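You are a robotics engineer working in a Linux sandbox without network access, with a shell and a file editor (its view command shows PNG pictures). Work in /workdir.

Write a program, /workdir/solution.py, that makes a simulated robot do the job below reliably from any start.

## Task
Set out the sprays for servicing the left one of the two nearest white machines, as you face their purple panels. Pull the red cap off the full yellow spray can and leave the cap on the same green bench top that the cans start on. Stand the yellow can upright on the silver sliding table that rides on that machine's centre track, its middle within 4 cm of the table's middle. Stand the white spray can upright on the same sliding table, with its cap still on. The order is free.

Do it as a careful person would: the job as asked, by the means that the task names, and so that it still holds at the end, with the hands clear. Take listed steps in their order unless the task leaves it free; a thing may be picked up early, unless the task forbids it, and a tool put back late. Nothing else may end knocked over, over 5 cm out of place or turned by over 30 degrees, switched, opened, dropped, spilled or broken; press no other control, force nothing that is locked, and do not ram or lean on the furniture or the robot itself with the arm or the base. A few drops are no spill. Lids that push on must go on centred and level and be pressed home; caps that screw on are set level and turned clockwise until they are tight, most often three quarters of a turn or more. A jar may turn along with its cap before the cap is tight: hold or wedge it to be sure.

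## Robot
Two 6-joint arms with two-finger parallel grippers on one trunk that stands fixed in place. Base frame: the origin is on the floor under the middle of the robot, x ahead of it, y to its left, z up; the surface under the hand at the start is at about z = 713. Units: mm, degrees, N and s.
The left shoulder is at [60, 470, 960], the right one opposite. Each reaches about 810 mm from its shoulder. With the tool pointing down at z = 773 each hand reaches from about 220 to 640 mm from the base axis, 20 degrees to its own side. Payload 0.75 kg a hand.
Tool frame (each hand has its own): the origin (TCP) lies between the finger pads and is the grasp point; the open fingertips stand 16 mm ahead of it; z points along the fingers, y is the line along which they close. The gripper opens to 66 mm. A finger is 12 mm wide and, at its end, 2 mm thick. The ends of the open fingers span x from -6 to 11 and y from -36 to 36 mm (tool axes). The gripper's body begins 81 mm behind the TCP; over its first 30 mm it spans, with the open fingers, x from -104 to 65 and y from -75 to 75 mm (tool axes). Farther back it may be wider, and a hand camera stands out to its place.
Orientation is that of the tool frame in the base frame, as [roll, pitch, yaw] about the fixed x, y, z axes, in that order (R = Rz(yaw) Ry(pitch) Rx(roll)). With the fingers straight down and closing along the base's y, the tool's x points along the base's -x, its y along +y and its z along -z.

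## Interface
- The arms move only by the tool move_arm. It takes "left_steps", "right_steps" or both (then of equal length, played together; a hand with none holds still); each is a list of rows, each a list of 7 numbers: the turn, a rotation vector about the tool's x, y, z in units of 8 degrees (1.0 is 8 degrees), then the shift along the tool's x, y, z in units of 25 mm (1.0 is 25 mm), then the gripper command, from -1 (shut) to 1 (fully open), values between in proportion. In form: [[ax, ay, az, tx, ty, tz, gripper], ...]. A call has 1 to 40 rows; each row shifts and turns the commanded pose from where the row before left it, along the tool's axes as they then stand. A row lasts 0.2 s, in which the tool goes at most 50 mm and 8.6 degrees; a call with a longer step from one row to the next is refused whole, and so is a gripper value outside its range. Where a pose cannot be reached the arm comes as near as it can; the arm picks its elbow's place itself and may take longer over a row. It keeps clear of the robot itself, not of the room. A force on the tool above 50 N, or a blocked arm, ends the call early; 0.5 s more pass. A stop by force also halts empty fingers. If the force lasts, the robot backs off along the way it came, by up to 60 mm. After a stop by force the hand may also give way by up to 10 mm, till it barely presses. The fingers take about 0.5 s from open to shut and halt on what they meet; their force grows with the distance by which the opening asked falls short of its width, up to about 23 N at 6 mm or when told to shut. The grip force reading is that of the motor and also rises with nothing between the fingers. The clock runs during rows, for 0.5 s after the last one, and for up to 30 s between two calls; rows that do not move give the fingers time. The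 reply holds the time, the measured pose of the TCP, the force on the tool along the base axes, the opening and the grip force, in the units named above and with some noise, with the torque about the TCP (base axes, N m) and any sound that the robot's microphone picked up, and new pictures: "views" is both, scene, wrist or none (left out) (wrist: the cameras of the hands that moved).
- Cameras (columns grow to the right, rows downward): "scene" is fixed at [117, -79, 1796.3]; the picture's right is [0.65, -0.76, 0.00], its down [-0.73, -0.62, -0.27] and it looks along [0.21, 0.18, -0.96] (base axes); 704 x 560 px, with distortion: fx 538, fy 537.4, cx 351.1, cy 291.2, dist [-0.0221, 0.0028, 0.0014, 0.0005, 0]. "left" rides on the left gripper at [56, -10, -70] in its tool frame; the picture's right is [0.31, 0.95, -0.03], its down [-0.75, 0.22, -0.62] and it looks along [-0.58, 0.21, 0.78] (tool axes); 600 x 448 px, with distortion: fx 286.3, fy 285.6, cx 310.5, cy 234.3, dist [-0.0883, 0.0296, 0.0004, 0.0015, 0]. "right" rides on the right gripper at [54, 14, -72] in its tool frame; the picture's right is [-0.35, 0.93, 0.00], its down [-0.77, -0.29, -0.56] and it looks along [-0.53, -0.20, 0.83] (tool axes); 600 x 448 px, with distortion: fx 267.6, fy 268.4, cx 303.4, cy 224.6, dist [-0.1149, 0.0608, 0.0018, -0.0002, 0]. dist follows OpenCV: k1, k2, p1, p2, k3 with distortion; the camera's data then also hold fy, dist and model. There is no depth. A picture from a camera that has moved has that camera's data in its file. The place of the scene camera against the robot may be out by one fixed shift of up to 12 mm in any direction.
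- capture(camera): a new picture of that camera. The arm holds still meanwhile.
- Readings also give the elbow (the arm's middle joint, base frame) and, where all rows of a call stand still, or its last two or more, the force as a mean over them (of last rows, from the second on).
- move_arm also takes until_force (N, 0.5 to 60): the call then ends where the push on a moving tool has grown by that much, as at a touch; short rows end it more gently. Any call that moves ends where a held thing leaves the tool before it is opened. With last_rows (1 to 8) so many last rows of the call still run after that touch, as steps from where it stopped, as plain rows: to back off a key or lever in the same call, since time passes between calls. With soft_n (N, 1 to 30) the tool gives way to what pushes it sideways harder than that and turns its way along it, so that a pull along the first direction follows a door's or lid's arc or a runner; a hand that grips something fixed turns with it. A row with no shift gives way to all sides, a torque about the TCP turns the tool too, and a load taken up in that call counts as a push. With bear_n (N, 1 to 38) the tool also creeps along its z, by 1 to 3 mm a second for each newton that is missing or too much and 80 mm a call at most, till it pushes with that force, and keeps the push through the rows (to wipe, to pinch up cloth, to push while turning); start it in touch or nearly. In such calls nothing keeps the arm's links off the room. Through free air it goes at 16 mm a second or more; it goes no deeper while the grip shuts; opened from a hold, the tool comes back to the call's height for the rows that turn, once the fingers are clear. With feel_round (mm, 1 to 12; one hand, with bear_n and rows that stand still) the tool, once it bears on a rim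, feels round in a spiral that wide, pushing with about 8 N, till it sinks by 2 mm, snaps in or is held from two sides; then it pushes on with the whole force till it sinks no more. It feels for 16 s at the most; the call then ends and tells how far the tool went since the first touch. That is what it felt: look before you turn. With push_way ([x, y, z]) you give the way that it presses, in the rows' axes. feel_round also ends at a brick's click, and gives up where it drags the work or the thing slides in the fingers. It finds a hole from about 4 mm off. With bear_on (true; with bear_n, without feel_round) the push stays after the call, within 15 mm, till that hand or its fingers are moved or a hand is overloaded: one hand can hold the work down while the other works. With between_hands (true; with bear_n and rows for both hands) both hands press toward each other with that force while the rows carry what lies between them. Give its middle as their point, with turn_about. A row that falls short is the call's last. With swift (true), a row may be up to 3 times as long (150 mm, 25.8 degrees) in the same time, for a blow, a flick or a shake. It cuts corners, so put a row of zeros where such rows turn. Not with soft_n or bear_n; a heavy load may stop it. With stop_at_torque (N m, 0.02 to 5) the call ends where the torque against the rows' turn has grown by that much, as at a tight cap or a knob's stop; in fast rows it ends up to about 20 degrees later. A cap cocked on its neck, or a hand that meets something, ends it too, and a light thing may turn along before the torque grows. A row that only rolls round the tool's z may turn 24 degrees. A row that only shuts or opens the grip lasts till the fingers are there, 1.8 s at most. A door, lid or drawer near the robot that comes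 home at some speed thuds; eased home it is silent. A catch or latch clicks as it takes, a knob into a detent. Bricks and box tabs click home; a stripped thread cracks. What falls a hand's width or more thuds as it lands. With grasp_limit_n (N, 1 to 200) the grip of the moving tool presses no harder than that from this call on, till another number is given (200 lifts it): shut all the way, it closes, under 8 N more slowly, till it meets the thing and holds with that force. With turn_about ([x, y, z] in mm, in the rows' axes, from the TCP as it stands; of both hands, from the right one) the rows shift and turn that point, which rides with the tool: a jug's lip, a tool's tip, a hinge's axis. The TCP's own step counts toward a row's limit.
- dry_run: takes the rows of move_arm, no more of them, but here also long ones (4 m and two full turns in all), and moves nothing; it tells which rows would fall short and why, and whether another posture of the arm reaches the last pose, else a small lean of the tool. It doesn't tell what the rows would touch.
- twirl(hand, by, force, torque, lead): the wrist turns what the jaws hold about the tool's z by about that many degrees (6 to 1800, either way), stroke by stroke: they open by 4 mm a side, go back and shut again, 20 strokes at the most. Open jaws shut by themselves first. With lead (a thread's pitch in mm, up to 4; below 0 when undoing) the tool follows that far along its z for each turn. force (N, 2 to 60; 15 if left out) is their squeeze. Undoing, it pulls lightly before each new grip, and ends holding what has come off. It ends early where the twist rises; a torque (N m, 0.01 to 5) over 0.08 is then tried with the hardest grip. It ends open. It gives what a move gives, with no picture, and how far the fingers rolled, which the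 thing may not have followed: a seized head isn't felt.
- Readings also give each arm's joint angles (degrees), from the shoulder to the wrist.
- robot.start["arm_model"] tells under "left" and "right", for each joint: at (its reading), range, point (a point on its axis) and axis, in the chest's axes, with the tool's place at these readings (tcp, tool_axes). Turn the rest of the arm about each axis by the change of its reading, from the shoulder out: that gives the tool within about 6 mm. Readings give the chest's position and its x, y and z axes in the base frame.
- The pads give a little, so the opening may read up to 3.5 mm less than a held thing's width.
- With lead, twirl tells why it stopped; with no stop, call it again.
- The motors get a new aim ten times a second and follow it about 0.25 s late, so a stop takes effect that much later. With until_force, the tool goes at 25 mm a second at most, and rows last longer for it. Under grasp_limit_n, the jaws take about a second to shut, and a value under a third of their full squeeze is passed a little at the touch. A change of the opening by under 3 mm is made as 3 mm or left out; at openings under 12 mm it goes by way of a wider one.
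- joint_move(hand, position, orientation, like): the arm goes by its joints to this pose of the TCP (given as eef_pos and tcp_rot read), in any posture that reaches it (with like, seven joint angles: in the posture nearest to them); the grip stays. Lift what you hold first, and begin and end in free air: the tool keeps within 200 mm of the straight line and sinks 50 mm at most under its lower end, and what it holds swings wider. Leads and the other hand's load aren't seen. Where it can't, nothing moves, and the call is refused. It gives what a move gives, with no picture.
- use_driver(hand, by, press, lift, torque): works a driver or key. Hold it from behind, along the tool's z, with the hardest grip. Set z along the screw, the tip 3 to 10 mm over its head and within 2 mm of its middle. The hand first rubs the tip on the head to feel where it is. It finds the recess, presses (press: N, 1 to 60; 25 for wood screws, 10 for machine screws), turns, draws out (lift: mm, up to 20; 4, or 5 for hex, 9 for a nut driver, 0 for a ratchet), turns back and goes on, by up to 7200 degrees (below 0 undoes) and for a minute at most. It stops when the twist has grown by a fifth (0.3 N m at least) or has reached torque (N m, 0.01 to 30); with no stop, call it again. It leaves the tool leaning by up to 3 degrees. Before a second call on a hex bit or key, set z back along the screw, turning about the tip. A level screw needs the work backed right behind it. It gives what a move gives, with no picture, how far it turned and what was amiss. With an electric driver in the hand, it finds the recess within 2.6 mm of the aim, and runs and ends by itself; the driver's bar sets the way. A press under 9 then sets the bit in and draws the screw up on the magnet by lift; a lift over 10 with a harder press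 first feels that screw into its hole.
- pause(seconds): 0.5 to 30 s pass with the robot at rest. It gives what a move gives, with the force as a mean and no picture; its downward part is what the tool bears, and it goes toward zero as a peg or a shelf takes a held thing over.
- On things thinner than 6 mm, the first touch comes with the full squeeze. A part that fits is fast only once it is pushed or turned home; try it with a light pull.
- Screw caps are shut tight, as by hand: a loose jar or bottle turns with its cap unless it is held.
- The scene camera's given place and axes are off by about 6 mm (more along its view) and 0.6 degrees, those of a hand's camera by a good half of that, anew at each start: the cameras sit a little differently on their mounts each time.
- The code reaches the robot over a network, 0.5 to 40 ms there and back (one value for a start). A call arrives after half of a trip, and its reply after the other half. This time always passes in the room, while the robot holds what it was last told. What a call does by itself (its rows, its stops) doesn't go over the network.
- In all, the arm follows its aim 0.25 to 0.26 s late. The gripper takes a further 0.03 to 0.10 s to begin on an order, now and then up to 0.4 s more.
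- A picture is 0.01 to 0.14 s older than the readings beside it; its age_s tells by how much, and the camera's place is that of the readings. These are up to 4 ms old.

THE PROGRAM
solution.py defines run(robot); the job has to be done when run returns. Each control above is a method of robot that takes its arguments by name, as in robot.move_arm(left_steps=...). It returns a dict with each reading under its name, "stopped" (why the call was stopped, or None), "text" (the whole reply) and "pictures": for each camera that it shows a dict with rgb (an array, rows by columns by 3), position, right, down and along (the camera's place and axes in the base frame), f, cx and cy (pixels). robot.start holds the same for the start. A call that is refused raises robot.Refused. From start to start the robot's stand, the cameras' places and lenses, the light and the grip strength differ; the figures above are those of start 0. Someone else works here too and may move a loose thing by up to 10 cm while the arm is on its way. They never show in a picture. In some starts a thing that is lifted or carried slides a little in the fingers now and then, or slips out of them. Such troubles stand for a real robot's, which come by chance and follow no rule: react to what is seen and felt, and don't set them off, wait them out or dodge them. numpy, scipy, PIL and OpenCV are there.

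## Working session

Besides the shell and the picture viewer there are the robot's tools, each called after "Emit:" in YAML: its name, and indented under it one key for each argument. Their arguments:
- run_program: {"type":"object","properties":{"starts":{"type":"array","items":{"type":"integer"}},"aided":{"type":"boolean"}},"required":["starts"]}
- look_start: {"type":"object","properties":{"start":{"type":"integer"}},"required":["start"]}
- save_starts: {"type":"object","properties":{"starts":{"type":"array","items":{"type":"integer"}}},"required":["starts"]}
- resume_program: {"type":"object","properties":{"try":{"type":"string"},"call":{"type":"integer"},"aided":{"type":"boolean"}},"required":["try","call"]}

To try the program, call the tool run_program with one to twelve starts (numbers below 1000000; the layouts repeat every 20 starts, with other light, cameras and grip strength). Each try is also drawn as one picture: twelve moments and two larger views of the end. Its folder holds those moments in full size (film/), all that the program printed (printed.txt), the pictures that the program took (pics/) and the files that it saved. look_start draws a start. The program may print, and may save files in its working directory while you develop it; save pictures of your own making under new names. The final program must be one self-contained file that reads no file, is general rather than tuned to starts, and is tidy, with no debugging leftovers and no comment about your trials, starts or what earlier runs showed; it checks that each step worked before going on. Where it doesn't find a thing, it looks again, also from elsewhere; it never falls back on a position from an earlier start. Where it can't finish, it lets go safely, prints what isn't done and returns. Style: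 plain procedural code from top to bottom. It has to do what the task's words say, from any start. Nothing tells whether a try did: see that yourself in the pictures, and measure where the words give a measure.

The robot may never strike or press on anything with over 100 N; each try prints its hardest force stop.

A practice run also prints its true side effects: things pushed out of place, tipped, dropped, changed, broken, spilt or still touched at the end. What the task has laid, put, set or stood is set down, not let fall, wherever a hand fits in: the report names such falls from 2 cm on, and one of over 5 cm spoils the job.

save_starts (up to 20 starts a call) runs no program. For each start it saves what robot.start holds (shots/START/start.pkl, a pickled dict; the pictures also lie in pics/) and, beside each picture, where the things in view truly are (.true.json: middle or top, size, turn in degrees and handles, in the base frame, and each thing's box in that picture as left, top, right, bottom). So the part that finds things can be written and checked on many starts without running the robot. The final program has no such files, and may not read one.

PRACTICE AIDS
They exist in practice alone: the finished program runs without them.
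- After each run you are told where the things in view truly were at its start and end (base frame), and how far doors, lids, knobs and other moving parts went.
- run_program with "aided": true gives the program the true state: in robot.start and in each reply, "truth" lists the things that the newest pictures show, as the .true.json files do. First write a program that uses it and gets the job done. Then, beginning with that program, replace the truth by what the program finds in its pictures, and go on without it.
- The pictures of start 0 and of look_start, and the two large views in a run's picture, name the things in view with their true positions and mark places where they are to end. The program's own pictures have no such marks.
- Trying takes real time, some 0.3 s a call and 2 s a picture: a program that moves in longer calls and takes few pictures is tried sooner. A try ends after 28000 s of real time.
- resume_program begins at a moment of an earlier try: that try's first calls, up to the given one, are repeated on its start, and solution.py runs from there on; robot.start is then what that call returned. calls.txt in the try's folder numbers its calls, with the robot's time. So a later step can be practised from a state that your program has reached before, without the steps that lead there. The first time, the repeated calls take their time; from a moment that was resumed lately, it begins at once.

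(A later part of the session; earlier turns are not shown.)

```bash
cd /workdir && ls dev runs && wc -l dev/p1.py dev/p2.py dev/wrap.py && cat dev/p1.py
```

```text
dev:
D.pkl
devsol.py
e1.py
e2.py
e3.py
e4.py
gen4.py
kin.py
lib0.py
lib1.py
lib2.py
main.py
mk.sh
mont.py
p1.py
p2.py
t1.py
t10.py
t11.py
t2.py
t3.py
t4.py
t5.py
t6.py
t7.py
t8.py
t9.py
tl.py
vis0.py
wrap.py

runs:
003_start18
004_start0
005_start0
006_start4
007_start0
  557 dev/p1.py
  534 dev/p2.py
   57 dev/wrap.py
 1148 total
"""Set out the two spray cans on the sliding table of the left machine.

All places are given in the machine's frame, in mm: the origin is on the bench under the
middle of the table, x runs along the track away from the panel, y to the left and z up.
Each arm calibrates itself against the machine's edges with its own camera. The fingers
are wider apart at their roots than at their tips, so they are lowered over a can from above.
"""
from types import SimpleNamespace

import cv2
import numpy as np
from scipy.ndimage import gaussian_filter1d
from scipy.spatial.transform import Rotation

# The robot. Joints: waist, shoulder, elbow, forearm roll, wrist bend, wrist roll.
HANDS = ("left", "right")
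UPPER_ARM, FOREARM, HAND_LENGTH, ELBOW_SET = 305.9, 300.0, 200.0, 11.25
JOINT_LOW = np.array([-175, -104, ELBOW_SET + 8, -175, 6, -175])
JOINT_HIGH = np.array([175, 70, 178, 175, 126, 175])
JOINT_FRICTION = np.array([0.25, 0.8, 0.45, 0.5, 0.2, 0.4])
PARKED = np.array([0, -28, 85, 0, 105, 0])
STAND_FRONT, STAND_TOP = 178, 835
FINGER_MIDDLE, GAP_AT_TCP, GAP_SLOPE = 3.5, 67.7, 0.21
HAND_POINTS = np.array([[x, side * y, z] for side in (-1, 0, 1) for xs, y, z in [
    ((-2, 9), 36, 16), ((-15, 22), 72, -55), ((-25, 30), 75, -78), ((-25, 30), 75, -105),
    ((45, 70), 30, -62), ((70,), 30, -88), ((-65, -108), 24, -95), ((-112,), 24, -130),
    ((-28, 28), 38, -150), ((-28, 28), 38, -190), ((-25, 25), 35, -225)] for x in xs], float)

# The machine's shape; its scale is measured.
PANEL_FOOT = np.array([-207.3, 0, 57.7])
PANEL_UP = np.array([0.6198, 0, 0.7848])
PANEL_OUT = np.array([-0.7848, 0, 0.6198])
PANEL = (-255.3, 255.3, 0, 127.3)
SCREEN = (-105.4, 45.4, 20.2, 117.4)
TABLE_HALF, TABLE_TOP, TABLE_SLOT = np.array([107, 174]), 203.5, 70.3
BODY_FRONT, BODY_HALF, BODY_TOP, TRACK_SLOT = -224, 285, 168.8, 42.1
STOP_BUTTON = np.array([-174, 205, 141])
GANTRY_FRONT, BENCH_EDGE = 230, -345

# The things: the colour of the outline, where the cap begins and where the red stripe is.
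KINDS = {
    "white can": SimpleNamespace(colour="pale", shoulder=0.765, stripe=0.63, capped=True),
    "yellow can": SimpleNamespace(colour="warm", shoulder=0.815, stripe=0.69, capped=True),
    "open can": SimpleNamespace(colour="warm", shoulder=0.815, stripe=0.69, capped=False),
    "red cap": SimpleNamespace(colour="red", shoulder=0.0, stripe=0.5, capped=True),
}
CAP_TO_BODY = 0.975

# The calibration vector: the machine's scale and its table's slide, the machine's place and
# turn, and for each arm the errors of its base (6), its joints (6) and its camera's mount (6).
ARM_SPREAD = [12, 12, 12, 0.6, 0.6, 0.1, 1.5, 1.5, 1.5, 3, 3, 3, 3, 3, 3, 0.3, 0.3, 0.3]
SPREAD = np.array([0.08, 10, 110, 130, 60, 7] + ARM_SPREAD * 2)
ARM_START = {"left": 6, "right": 24}


class Trouble(Exception):
    """A step did not work."""


# ---------------------------------------------------------------- geometry

def frame(shift=(0, 0, 0), turn=(0, 0, 0)):
    pose = np.eye(4)
    pose[:3, :3] = cv2.Rodrigues(np.radians(np.array(turn, float)))[0]
    pose[:3, 3] = shift
    return pose


def step_between(start, end):
    """The shift and the turn, in the axes of start, that lead to end."""
    step = np.linalg.solve(start, end)
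    return np.r_[step[:3, 3], Rotation.from_matrix(step[:3, :3]).as_rotvec(degrees=True)]


def carry_points(pose, points):
    return points @ pose[:3, :3].T + pose[:3, 3]


def raised(pose, height):
    return frame((0, 0, height)) @ pose


def heading(azimuth):
    angle = np.radians(azimuth)
    return np.stack([np.cos(angle), np.sin(angle)], -1)


def hand_pose(xy, z, azimuth, pitch, depth):
    """The tool pose that has the point (xy, z) between the fingers, depth behind the TCP."""
    return (frame((*xy, z), (0, 0, azimuth)) @ frame(turn=(0, 90 + pitch, 0))
            @ frame((-FINGER_MIDDLE, 0, depth)))


def elbow_frame(q):
    return (frame(turn=(0, 0, q[0])) @ frame(turn=(0, q[1] + ELBOW_SET, 0))
            @ frame((0, 0, UPPER_ARM), (0, q[2] - ELBOW_SET, 0)))


def forward(q):
    """The tool pose, from the shoulder, at these joint angles."""
    return (elbow_frame(q) @ frame((0, 0, FOREARM), (0, 0, q[3])) @ frame(turn=(0, q[4], 0))
            @ frame((0, 0, HAND_LENGTH), (0, 0, q[5])))


def inverse(pose):
    """The joint angles for a tool pose; beyond the arm's reach the elbow comes out straight."""
    wrist = pose[:3, 3] - HAND_LENGTH * pose[:3, 2]
    span = np.linalg.norm(wrist)
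    waist = np.degrees(np.arctan2(wrist[1], wrist[0]))
    lean = np.degrees(np.arccos(wrist[2] / span))
    upper, fore = (np.degrees(np.arccos(np.clip((a * a + span * span - b * b) / (2 * a * span), -1, 1)))
                   for a, b in ((UPPER_ARM, FOREARM), (FOREARM, UPPER_ARM)))
    rest = (frame(turn=(0, 0, waist)) @ frame(turn=(0, lean + fore, 0)))[:3, :3].T @ pose[:3, :3]
    hand = [np.arctan2(rest[1, 2], rest[0, 2]), np.arccos(np.clip(rest[2, 2], -1, 1)),
            np.arctan2(rest[2, 1], -rest[2, 0])]
    return np.r_[waist, lean - upper - ELBOW_SET, upper + fore + ELBOW_SET, np.degrees(hand)]


def robust_fit(residuals, start, prior, spread, noise, rounds=4):
    """Gauss-Newton with a Cauchy loss and a Gaussian prior. Gives the values and their covariance."""
    values = np.array(start, float)
    for _ in range(rounds):
        miss = residuals(values)
        slopes = np.array([(residuals(values + probe) - miss) / probe.sum()
                           for probe in np.diag(1e-4 * spread)]).T
        change = np.zeros(len(values))
        for widen in (4, 2, 1, 1):
            weight = 1 / (noise ** 2 + ((miss + slopes @ change) / widen) ** 2)
            normal = slopes.T @ (slopes * weight[:, None]) + np.diag(spread ** -2.0)
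            change = -np.linalg.solve(normal, slopes.T @ (weight * miss) + (values - prior) / spread ** 2)
        values += change
    return values, np.linalg.inv(normal)


# ---------------------------------------------------------------- the calibrated arms

def robot_frame(calibration):
    """The robot's base frame in the machine's."""
    return np.linalg.inv(frame(calibration[2:5], (0, 0, calibration[5])))


def arm_errors(arm, calibration):
    """The true shoulder frame, the joints' offsets and the camera's true mount."""
    own = calibration[ARM_START[arm.name]:][:18]
    shoulder = robot_frame(calibration) @ frame(arm.shoulder + own[:3], own[3:6])
    return shoulder, own[6:12], arm.mount @ frame(own[12:15], own[15:])


def read_pose(arm, reading):
    pose = frame(np.array(reading[arm.name + "_eef_pos"]) - arm.shoulder)
    pose[:3, :3] = Rotation.from_euler("xyz", reading[arm.name + "_tcp_rot"], degrees=True).as_matrix()
    return pose


def read_joints(arm, reading):
    q = inverse(read_pose(arm, reading))
    if reading[arm.name + "_joint angles"][5] < 0:
        q[3:] = q[3] - 180 * np.sign(q[3]), -q[4], q[5] - 180 * np.sign(q[5])
    return q


def tool_at(arm, q):
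    shoulder, offsets, _ = arm.errors
    return shoulder @ forward(q + offsets)


def tool_now(job, arm):
    return tool_at(arm, read_joints(arm, job.reading))


def joints_for(arm, pose):
    shoulder, offsets, _ = arm.errors
    return inverse(np.linalg.solve(shoulder, pose)) - offsets


def camera_pose(view, calibration):
    shoulder, offsets, mount = arm_errors(view.arm, calibration)
    return shoulder @ forward(view.joints + offsets) @ view.rounding @ mount


def set_calibration(job, calibration, covariance):
    job.calibration, job.covariance, job.scale = calibration, covariance, calibration[0]
    job.table = np.array([calibration[1], 0, TABLE_TOP * job.scale])
    for arm in (job.left, job.right):
        arm.errors = arm_errors(arm, calibration)


# ---------------------------------------------------------------- pictures

def picture_frame(arm, picture):
    pose = frame(np.array(picture["position"]) - arm.shoulder)
    axes = np.array([picture["right"], picture["down"], picture["along"]]).T
    pose[:3, :3] = Rotation.from_matrix(axes).as_matrix()
    return pose


def project(lens, camera, points):
    """Pixels of points seen from one camera pose or from a stack of them."""
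    local = (points - camera[..., None, :3, 3]) @ camera[..., :3, :3]
    ahead = np.maximum(local[..., 2], 1)
    x, y = local[..., 0] / ahead, local[..., 1] / ahead
    k1, k2, p1, p2, k3 = lens["dist"]
    square = x * x + y * y
    r = np.minimum(square, 3)
    bulge = 1 + r * (k1 + r * (k2 + r * k3)) + (square > 3)
    return np.stack([(x * bulge + 2 * p1 * x * y + p2 * (r + 2 * x * x)) * lens["f"] + lens["cx"],
                     (y * bulge + p1 * (r + 2 * y * y) + 2 * p2 * x * y) * lens["fy"] + lens["cy"]], -1)


def sample(image, pixels):
    grid = np.clip(pixels, -9, 9999).astype(np.float32).reshape(-1, pixels.shape[-2], 2)
    return cv2.remap(image, grid, None, cv2.INTER_LINEAR).reshape(pixels.shape[:-1] + image.shape[2:])


def ramp(value, low, high):
    return np.clip((value - low) / (high - low), 0, 1).astype(np.float32)


def unhidden(arm, gap):
    """The part of the hand camera's picture that the fingers leave free."""
    mask = np.ones(arm.lens["rgb"].shape[:2], np.float32)
    for side in (-1, 1):
        corners = np.array([[x, side * (gap / 2 + y), z] for y, z, xs in [
            (-2, 16, (0, 11)), (4, 16, (0, 11)), (4, -58, (-24, 26)), (38, -48, (-24, 26))] for x in xs])
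        rim = np.concatenate([np.linspace(a, b, 12) for a in corners for b in corners])
        pixels = np.clip(project(arm.lens, arm.errors[2], rim), -2000, 2000)
        cv2.fillConvexPoly(mask, cv2.convexHull(pixels.astype(np.int32)), 0)
    return mask


def make_view(arm, picture, reading):
    """A white-balanced picture with maps of the colours that matter."""
    image = picture["rgb"].astype(np.float32)
    smooth = cv2.GaussianBlur(image, (0, 0), 0.8)
    high, low = smooth.max(2), smooth.min(2)
    grey = (low > 0.65 * high) & (high < 245)
    white = np.median(smooth[grey & (high >= np.percentile(high[grey], 80))], 0)
    gains = 1 + (white.mean() / white - 1) * ramp(low, 250, 215)[..., None]
    smooth = smooth * gains + 4
    r, g, b = np.moveaxis(smooth, 2, 0)
    colours = {
        "purple": ramp(b / np.maximum(r, g), 1.1, 1.25) * ramp(r / g, 0.8, 0.95),
        "warm": ramp(r / b, 1.35, 1.7) * ramp(r / g, 0.8, 0.9),
        "red": ramp(r / np.maximum(g, b), 1.25, 1.7),
        "green": ramp(g / r, 1.2, 1.45) * ramp(g / b, 0.7, 0.8),
        "pale": ramp(smooth.min(2) / smooth.max(2), 0.68, 0.8) * ramp(g / white.mean(), 0.3, 0.5),
        "dark": ramp(np.ptp(smooth, axis=2), 20, 12) * ramp(g / white.mean(), 0.55, 0.45),
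    }
    joints = read_joints(arm, reading)
    rounding = np.linalg.solve(forward(joints), picture_frame(arm, picture)) @ np.linalg.inv(arm.mount)
    gap = reading[arm.name + "_finger_gap"]
    return SimpleNamespace(arm=arm, image=image * gains, colours=colours, joints=joints,
                           rounding=rounding, gap=gap, free=unhidden(arm, gap))


def find_edges(view, camera, points, tangents, inside, reach):
    """Seek each model edge across its line, within reach pixels.

    inside names the colour on the right of the tangent, or is "slot" for a thin dark line.
    Gives the pixels found, the normals, and which points were found and which are in sight.
    """
    pixels = project(view.arm.lens, camera, points)
    along = project(view.arm.lens, camera, points + 0.2 * tangents) - pixels
    along /= np.linalg.norm(along, axis=1, keepdims=True) + 1e-9
    normals = np.stack([along[:, 1], -along[:, 0]], 1)
    offsets = np.arange(-reach - 4, reach + 4.1, 0.5)
    lines = pixels[:, None] + offsets[:, None] * normals[:, None]
    profile = np.mean([sample(view.image, lines + k * along[:, None]) for k in (-1.5, -0.5, 0.5, 1.5)], 0)
    light = profile[..., :2].mean(2)
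    before, after = light[:, :-16], light[:, 16:]
    if inside == "slot":
        strength = 20 * gaussian_filter1d(light, 3, axis=1, order=2)
        gate = light[:, 8:-8] < 0.85 * np.minimum(before, after)
    else:
        if inside in ("purple", "dark"):
            strength = 6 * gaussian_filter1d(light, 1.6, axis=1, order=1)
        else:
            strength = 8 * np.linalg.norm(gaussian_filter1d(profile, 1.6, axis=1, order=1), axis=2)
        colour = sample(view.colours[inside], lines)
        gate = colour[:, 2:-14] * (1 - 0.5 * colour[:, 14:-2])
    mask = np.ones_like(view.free) if inside == "dark" else view.free
    free = sample(mask, lines) > 0.99
    free = free[:, :-16] & free[:, 16:]
    left, middle, right = strength[:, 7:-9], strength[:, 8:-8], strength[:, 9:-7]
    score = np.minimum(middle / (np.maximum(before, after) + 40), 0.6) * gate * free
    score *= (middle >= left) & (middle > right)
    offsets = offsets[8:-8]
    best = np.arange(len(points)), (score * (1 - 0.5 * abs(offsets) / reach)).argmax(1)
    peak = 0.25 * (left - right)[best] / np.minimum((left - 2 * middle + right)[best], -1e-6)
    return SimpleNamespace(pixels=pixels + (offsets[best[1]] + peak)[:, None] * normals, normals=normals,
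                           found=score[best] > 0.1, in_sight=free[:, len(offsets) // 2])


def join_edges(parts):
    return SimpleNamespace(**{key: np.concatenate([vars(part)[key] for part in parts]) for key in vars(parts[0])})


def edge_misses(lens, camera, points, edges):
    """How far, in pixels, each model point lies from the edge found for it (0 where none was)."""
    return np.where(edges.found, ((project(lens, camera, points) - edges.pixels) * edges.normals).sum(1), 0)


def line_points(lines, trim):
    """Points and tangents along straight lines given as (start, end, count)."""
    points, tangents = [], []
    for start, end, count in lines:
        way = np.subtract(end, start) / np.linalg.norm(np.subtract(end, start))
        points.append(np.linspace(start + trim * way, end - trim * way, count))
        tangents.append(np.tile(way, (count, 1)))
    return np.vstack(points), np.vstack(tangents)


# ---------------------------------------------------------------- calibration by the machine

def on_panel(y, up, out=0.0):
    return PANEL_FOOT + up * PANEL_UP + out * PANEL_OUT + (0, y, 0)


def machine_model():
    """The borders of the panel and its screen, then the slots of the track and of the table."""
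    y0, y1, v0, v1 = PANEL
    panel = [on_panel(y, v) for y, v in ((y0, v0), (y1, v0), (y1, v1), (y0, v1))]
    y0, y1, v0, v1 = SCREEN
    screen = [on_panel(y, v, 1.4) for y, v in ((y1, v0), (y0, v0), (y0, v1), (y1, v1))]
    lines = [(panel[i], panel[(i + 1) % 4], (26, 10)[i % 2]) for i in range(4)]
    lines += [(screen[i], screen[(i + 1) % 4], 8) for i in range(4)]
    lines += [((150, y, BODY_TOP), (380, y, BODY_TOP), 8) for y in (-TRACK_SLOT, TRACK_SLOT)]
    lines += [((x, -170, TABLE_TOP), (x, 170, TABLE_TOP), 18) for x in (-TABLE_SLOT, TABLE_SLOT)]
    points, tangents = line_points(lines, 10)
    return SimpleNamespace(points=points, tangents=tangents, slot=points[:, 2] > BODY_TOP - 1,
                           sliding=points[:, 2] > TABLE_TOP - 1)


def machine_points(job, calibration):
    return job.machine.points * calibration[0] + np.outer(job.machine.sliding, (calibration[1], 0, 0))


def finger_model(gap):
    """The outline of both fingertips in the tool frame."""
    lines = []
    for side in (-1, 1):
        a, b, c, d, e = (np.array([x, side * (gap / 2 + y), z]) for x, y, z in [
            (-12.8, 3.15, -24), (0.8, -0.55, 14.1), (10.3, -0.55, 14.1), (10.3, 1.85, 14.1), (18.1, 17.9, -24)])
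        lines += [(*ends[::side], count) for ends, count in (((a, b), 12), ((b, c), 4), ((d, e), 12))]
    return line_points(lines, 3)


def camera_doubt(job, view):
    """The expected camera pose, and a square root of the covariance of its shift and turn."""
    camera = camera_pose(view, job.calibration)
    slopes = np.array([step_between(camera, camera_pose(view, job.calibration + probe)) / probe.sum()
                       for probe in np.diag(1e-3 * SPREAD)]).T
    floor = np.diag([1.5, 1.5, 1.5, 0.25, 0.25, 0.25]) ** 2
    return camera, np.linalg.cholesky(slopes @ job.covariance @ slopes.T + floor)


def guess_cameras(job, view, camera, doubt):
    """Camera poses, in units of the doubt, from which the panel would cover the purple pixels."""
    purple = [on_panel(y, v) for y in (-245, -180, -150, -115, 55, 90, 130, 165, 245) for v in (10, 45, 85, 118)]
    other = [on_panel(y, v) for y in np.linspace(-240, 240, 9) for v in (-12, 140)]
    other += [on_panel(y, v) for y in (-268, -92, -30, 32, 268) for v in (35, 70, 105)]
    points = np.array(purple + other) * job.scale
    guesses = 1.2 * job.random.normal(size=(30000 if doubt[0, 0] > 50 else 5000, 6))
    for blur, jitter in ((8, 0.3), (6, 0.2), (4, 0.1), (3, 0.05), (2, 0.025), (2, 0)):
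        steps = guesses @ doubt.T
        cameras = np.tile(np.eye(4), (len(steps), 1, 1))
        cameras[:, :3, 3] = steps[:, :3]
        cameras[:, :3, :3] = Rotation.from_rotvec(steps[:, 3:], degrees=True).as_matrix()
        pixels = project(view.arm.lens, camera @ cameras, points)
        seen = sample(cv2.GaussianBlur(view.colours["purple"], (0, 0), blur), pixels)
        seen[:, :len(purple)] -= 0.3
        seen[:, len(purple):] *= -1
        score = (seen * sample(view.free, pixels)).sum(1) - 0.1 * (guesses ** 2).sum(1)
        best = guesses[np.argsort(-score)[:100]]
        guesses = np.vstack([best, np.repeat(best, 30, 0) + jitter * job.random.normal(size=(3000, 6))])
    return best[[0, 5, 20, 60]]


def match_machine(job, view):
    """The machine's edges in this view, or None where they can't be told for sure."""
    camera, doubt = camera_doubt(job, view)
    model, points, lens = job.machine, machine_points(job, job.calibration), view.arm.lens
    spread = np.linalg.norm(doubt, axis=1)
    guesses = [np.zeros(6)]
    if spread[:3].max() > 4 or spread[3:].max() > 0.6:
        guesses += list(guess_cameras(job, view, camera, doubt))

    def posed(guess):
        return camera @ frame(*np.split(doubt @ guess, 2))

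    best = None
    for guess in guesses:
        for reach in (12, 7, 4, 3):
            edges = join_edges([find_edges(view, posed(guess), points[part], model.tangents[part], inside, reach)
                                for part, inside in ((~model.slot, "purple"), (model.slot, "slot"))])
            guess, _ = robust_fit(lambda g: edge_misses(lens, posed(g), points, edges),
                                  guess, 0, np.ones(6), reach / 7, 2)
        edges.found &= abs(edge_misses(lens, posed(guess), points, edges)) < 0.8
        crossing = edges.found & (abs(model.tangents[:, 1]) < 0.5)
        enough = max(30 if len(guesses) == 1 else 60, 0.6 * (edges.in_sight & ~model.slot).sum())
        if edges.found.sum() >= enough and crossing.sum() >= 10 and np.linalg.norm(guess) < 7:
            if best is None or edges.found.sum() > best.found.sum():
                best = edges
    return best


def match_fingers(view):
    """The fingertips' outline in this view, or None."""
    points, tangents = finger_model(view.gap)
    arm, shift = view.arm, step_between(view.arm.mount, view.arm.errors[2])[:3]
    for reach in (20, 10, 5, 3):
        edges = find_edges(view, arm.mount @ frame(shift), points, tangents, "dark", reach)
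        shift, _ = robust_fit(lambda s: edge_misses(arm.lens, arm.mount @ frame(s), points, edges),
                              shift, 0, np.full(3, 3.0), reach / 7, 2)
    edges.found &= abs(edge_misses(arm.lens, arm.mount @ frame(shift), points, edges)) < 1
    per_finger = edges.found.reshape(2, -1).sum(1)
    return (arm, points, edges) if per_finger.min() >= 8 and per_finger.sum() >= 32 else None


def recalibrate(job):
    def misses(calibration):
        points = machine_points(job, calibration)
        parts = [edge_misses(view.arm.lens, camera_pose(view, calibration), points, edges)
                 for view, edges in job.machine_sightings]
        parts += [2 * edge_misses(arm.lens, arm_errors(arm, calibration)[2], outline, edges)
                  for arm, outline, edges in job.finger_sightings]
        return np.concatenate(parts)

    calibration = job.calibration
    for _ in range(6):
        worst = np.percentile(abs(misses(calibration)), 99)
        calibration, covariance = robust_fit(misses, calibration, job.prior, SPREAD, max(0.7, worst / 4), 1)
        if worst < 2.8:
            break
    set_calibration(job, calibration, covariance)


def look(job, arm):
    """Take a picture with this hand and refine the calibration by what it shows."""
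    view = make_view(arm, job.robot.capture(camera=arm.name)["pictures"][arm.name], job.reading)
    fingers = match_fingers(view) if sum(seen[0] is arm for seen in job.finger_sightings) < 5 else None
    if fingers:
        job.finger_sightings.append(fingers)
    edges = match_machine(job, view)
    view.matched = edges is not None
    if view.matched:
        job.machine_sightings.append((SimpleNamespace(arm=arm, joints=view.joints, rounding=view.rounding), edges))
        recalibrate(job)
    return view


# ---------------------------------------------------------------- finding the cans

def outline(kind, shape, eye):
    """The outline of an upright can seen from eye: points of the unit cylinder, and tangents."""
    towards = eye[:2] - shape[:2]
    facing = np.degrees(np.arctan2(towards[1], towards[0]))
    half = np.degrees(np.arccos(min(1, shape[2] / np.linalg.norm(towards))))
    heights = np.linspace(0.04, 0.97 if kind.capped else kind.shoulder - 0.03, 20)
    widths = np.where((heights > kind.shoulder) & (kind.shoulder > 0), CAP_TO_BODY, 1)
    points, tangents = [], []
    for side in (-1, 1):
        points.append(np.c_[widths[:, None] * heading(facing + side * half), heights])
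        tangents.append(np.tile((0, 0, -side), (20, 1)))
    rims = [(facing + np.linspace(-0.8, 0.8, 10) * half, 1, 0, -1)]
    if kind.capped:
        rims.append((facing + 180 + np.linspace(-0.9, 0.9, 20) * (180 - half), widths[-1], 1, -1))
    for angles, width, height, way in rims:
        points.append(np.c_[width * heading(angles), np.full(len(angles), height)])
        tangents.append(np.c_[way * heading(angles + 90), np.zeros(len(angles))])
    return np.vstack(points), np.vstack(tangents)


def on_can(unit, shape, foot):
    """Points of the unit cylinder on one can or many, each given as (x, y, radius, height)."""
    shape = shape[..., None, :]
    return np.concatenate([shape[..., :2] + unit[..., :2] * shape[..., 2:3], foot + unit[..., 2:] * shape[..., 3:]], -1)


def colour_score(job, view, kind, shapes, foot):
    """How well each of these cans would explain the colours in the view."""
    camera = camera_pose(view, job.calibration)
    towards = camera[:2, 3] - shapes[:, :2]
    facing = np.degrees(np.arctan2(towards[:, 1], towards[:, 0]))[:, None]
    top = 1 if kind.capped else kind.shoulder
    levels = np.linspace(0.08, top - 0.05, 6)

    def share(colour, spots):
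        angle, width, height = np.array(spots, float).T
        unit = np.concatenate([width[:, None] * heading(facing + angle), (0 * facing + height)[..., None]], -1)
        pixels = project(view.arm.lens, camera, on_can(unit, shapes, foot))
        free = sample(view.free, pixels)
        return (sample(view.colours[colour], pixels) * free).sum(1) / np.maximum(free.sum(1), 0.7 * len(spots))

    body = [(angle, 1, level) for angle in (-45, 0, 45) for level in levels]
    beside = [(angle, 1.35, level) for angle in (-85, 85) for level in levels]
    beside += [(angle, 1.35, 0) for angle in (-40, 0, 40)]
    if kind.capped:
        body += [(angle, 0.7, 1) for angle in range(0, 360, 60)]
        beside += [(angle, 1.35, 1) for angle in range(120, 241, 30)]
    stripe = np.max([share("red", [(angle, 1, kind.stripe + off) for angle in (-45, -20, 0, 20, 45)])
                     for off in (-0.03, 0, 0.03)], 0)
    score = share(kind.colour, body) - 0.6 * share(kind.colour, beside) + 0.4 * np.minimum(2 * stripe, 1)
    if kind.shoulder > 0:
        score -= share("red", [(0, 1, level) for level in (0.1, 0.25, 0.4, 0.5)])
    if kind.capped:
        red_top = share("red", [(angle, 0.6, 1) for angle in range(0, 360, 90)])
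        score -= red_top if kind.colour == "pale" else 1 - red_top
    return score


def fit_can(job, views, kind, shape, foot, spread, lowest=0.0):
    """Fit the outline above the share lowest of the height. Gives the shape and its support in the last view."""
    cameras = [camera_pose(view, job.calibration) for view in views]
    prior = shape
    for reach in (9, 5, 3):
        sights = []
        for view, camera in zip(views, cameras):
            unit, tangents = outline(kind, shape, camera[:3, 3])
            hidden_rim = (unit[:, 2] == 1) & (camera[2, 3] < foot + shape[3] + 5)
            used = (unit[:, 2] >= lowest) & ~hidden_rim
            points = on_can(unit[used], shape, foot)
            sights.append((view.arm.lens, camera, unit[used],
                           find_edges(view, camera, points, tangents[used], kind.colour, reach)))

        def misses(trial):
            return np.concatenate([edge_misses(lens, camera, on_can(unit, trial, foot), edges)
                                   for lens, camera, unit, edges in sights])

        shape, _ = robust_fit(misses, shape, prior, spread, reach / 6, 2)
    lens, camera, unit, edges = sights[-1]
    close = edges.found & (abs(edge_misses(lens, camera, on_can(unit, shape, foot), edges)) < 1.3)
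    return shape, close.sum() / max(edges.in_sight.sum(), 10)


def detect(job, view, thing, area):
    """Seek the thing standing within area (x0, x1, y0, y1); note its place and size if it is there."""
    kind = KINDS[thing.name]
    sizes = [thing.shape[2:]] if thing.measured else [thing.shape[2:] * (1, k) for k in (0.88, 0.94, 1, 1.06, 1.12)]
    shapes = np.array([(x, y, *size) for size in sizes
                       for x in np.arange(area[0], area[1], 6) for y in np.arange(area[2], area[3], 6)])
    score = np.concatenate([colour_score(job, view, kind, part, thing.foot)
                            for part in np.array_split(shapes, 1 + len(shapes) // 8000)])
    spread = np.array([20, 20, 0.5, 1.5] if thing.measured else [20, 20, 3, 12])
    best, best_shape = 0, None
    for _ in range(4):
        pick = score.argmax()
        if score[pick] < 0.5:
            break
        shape, support = fit_can(job, [view], kind, shapes[pick], thing.foot, spread)
        colour = colour_score(job, view, kind, shape[None], thing.foot)[0]
        if support > 0.5 and colour > 0.6 and support + colour > best:
            best, best_shape = support + colour, shape
        score[np.linalg.norm(shapes - shapes[pick], axis=1) < 15] = -1
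    if best_shape is not None:
        thing.shape, thing.found = best_shape, True
    return best_shape is not None
```

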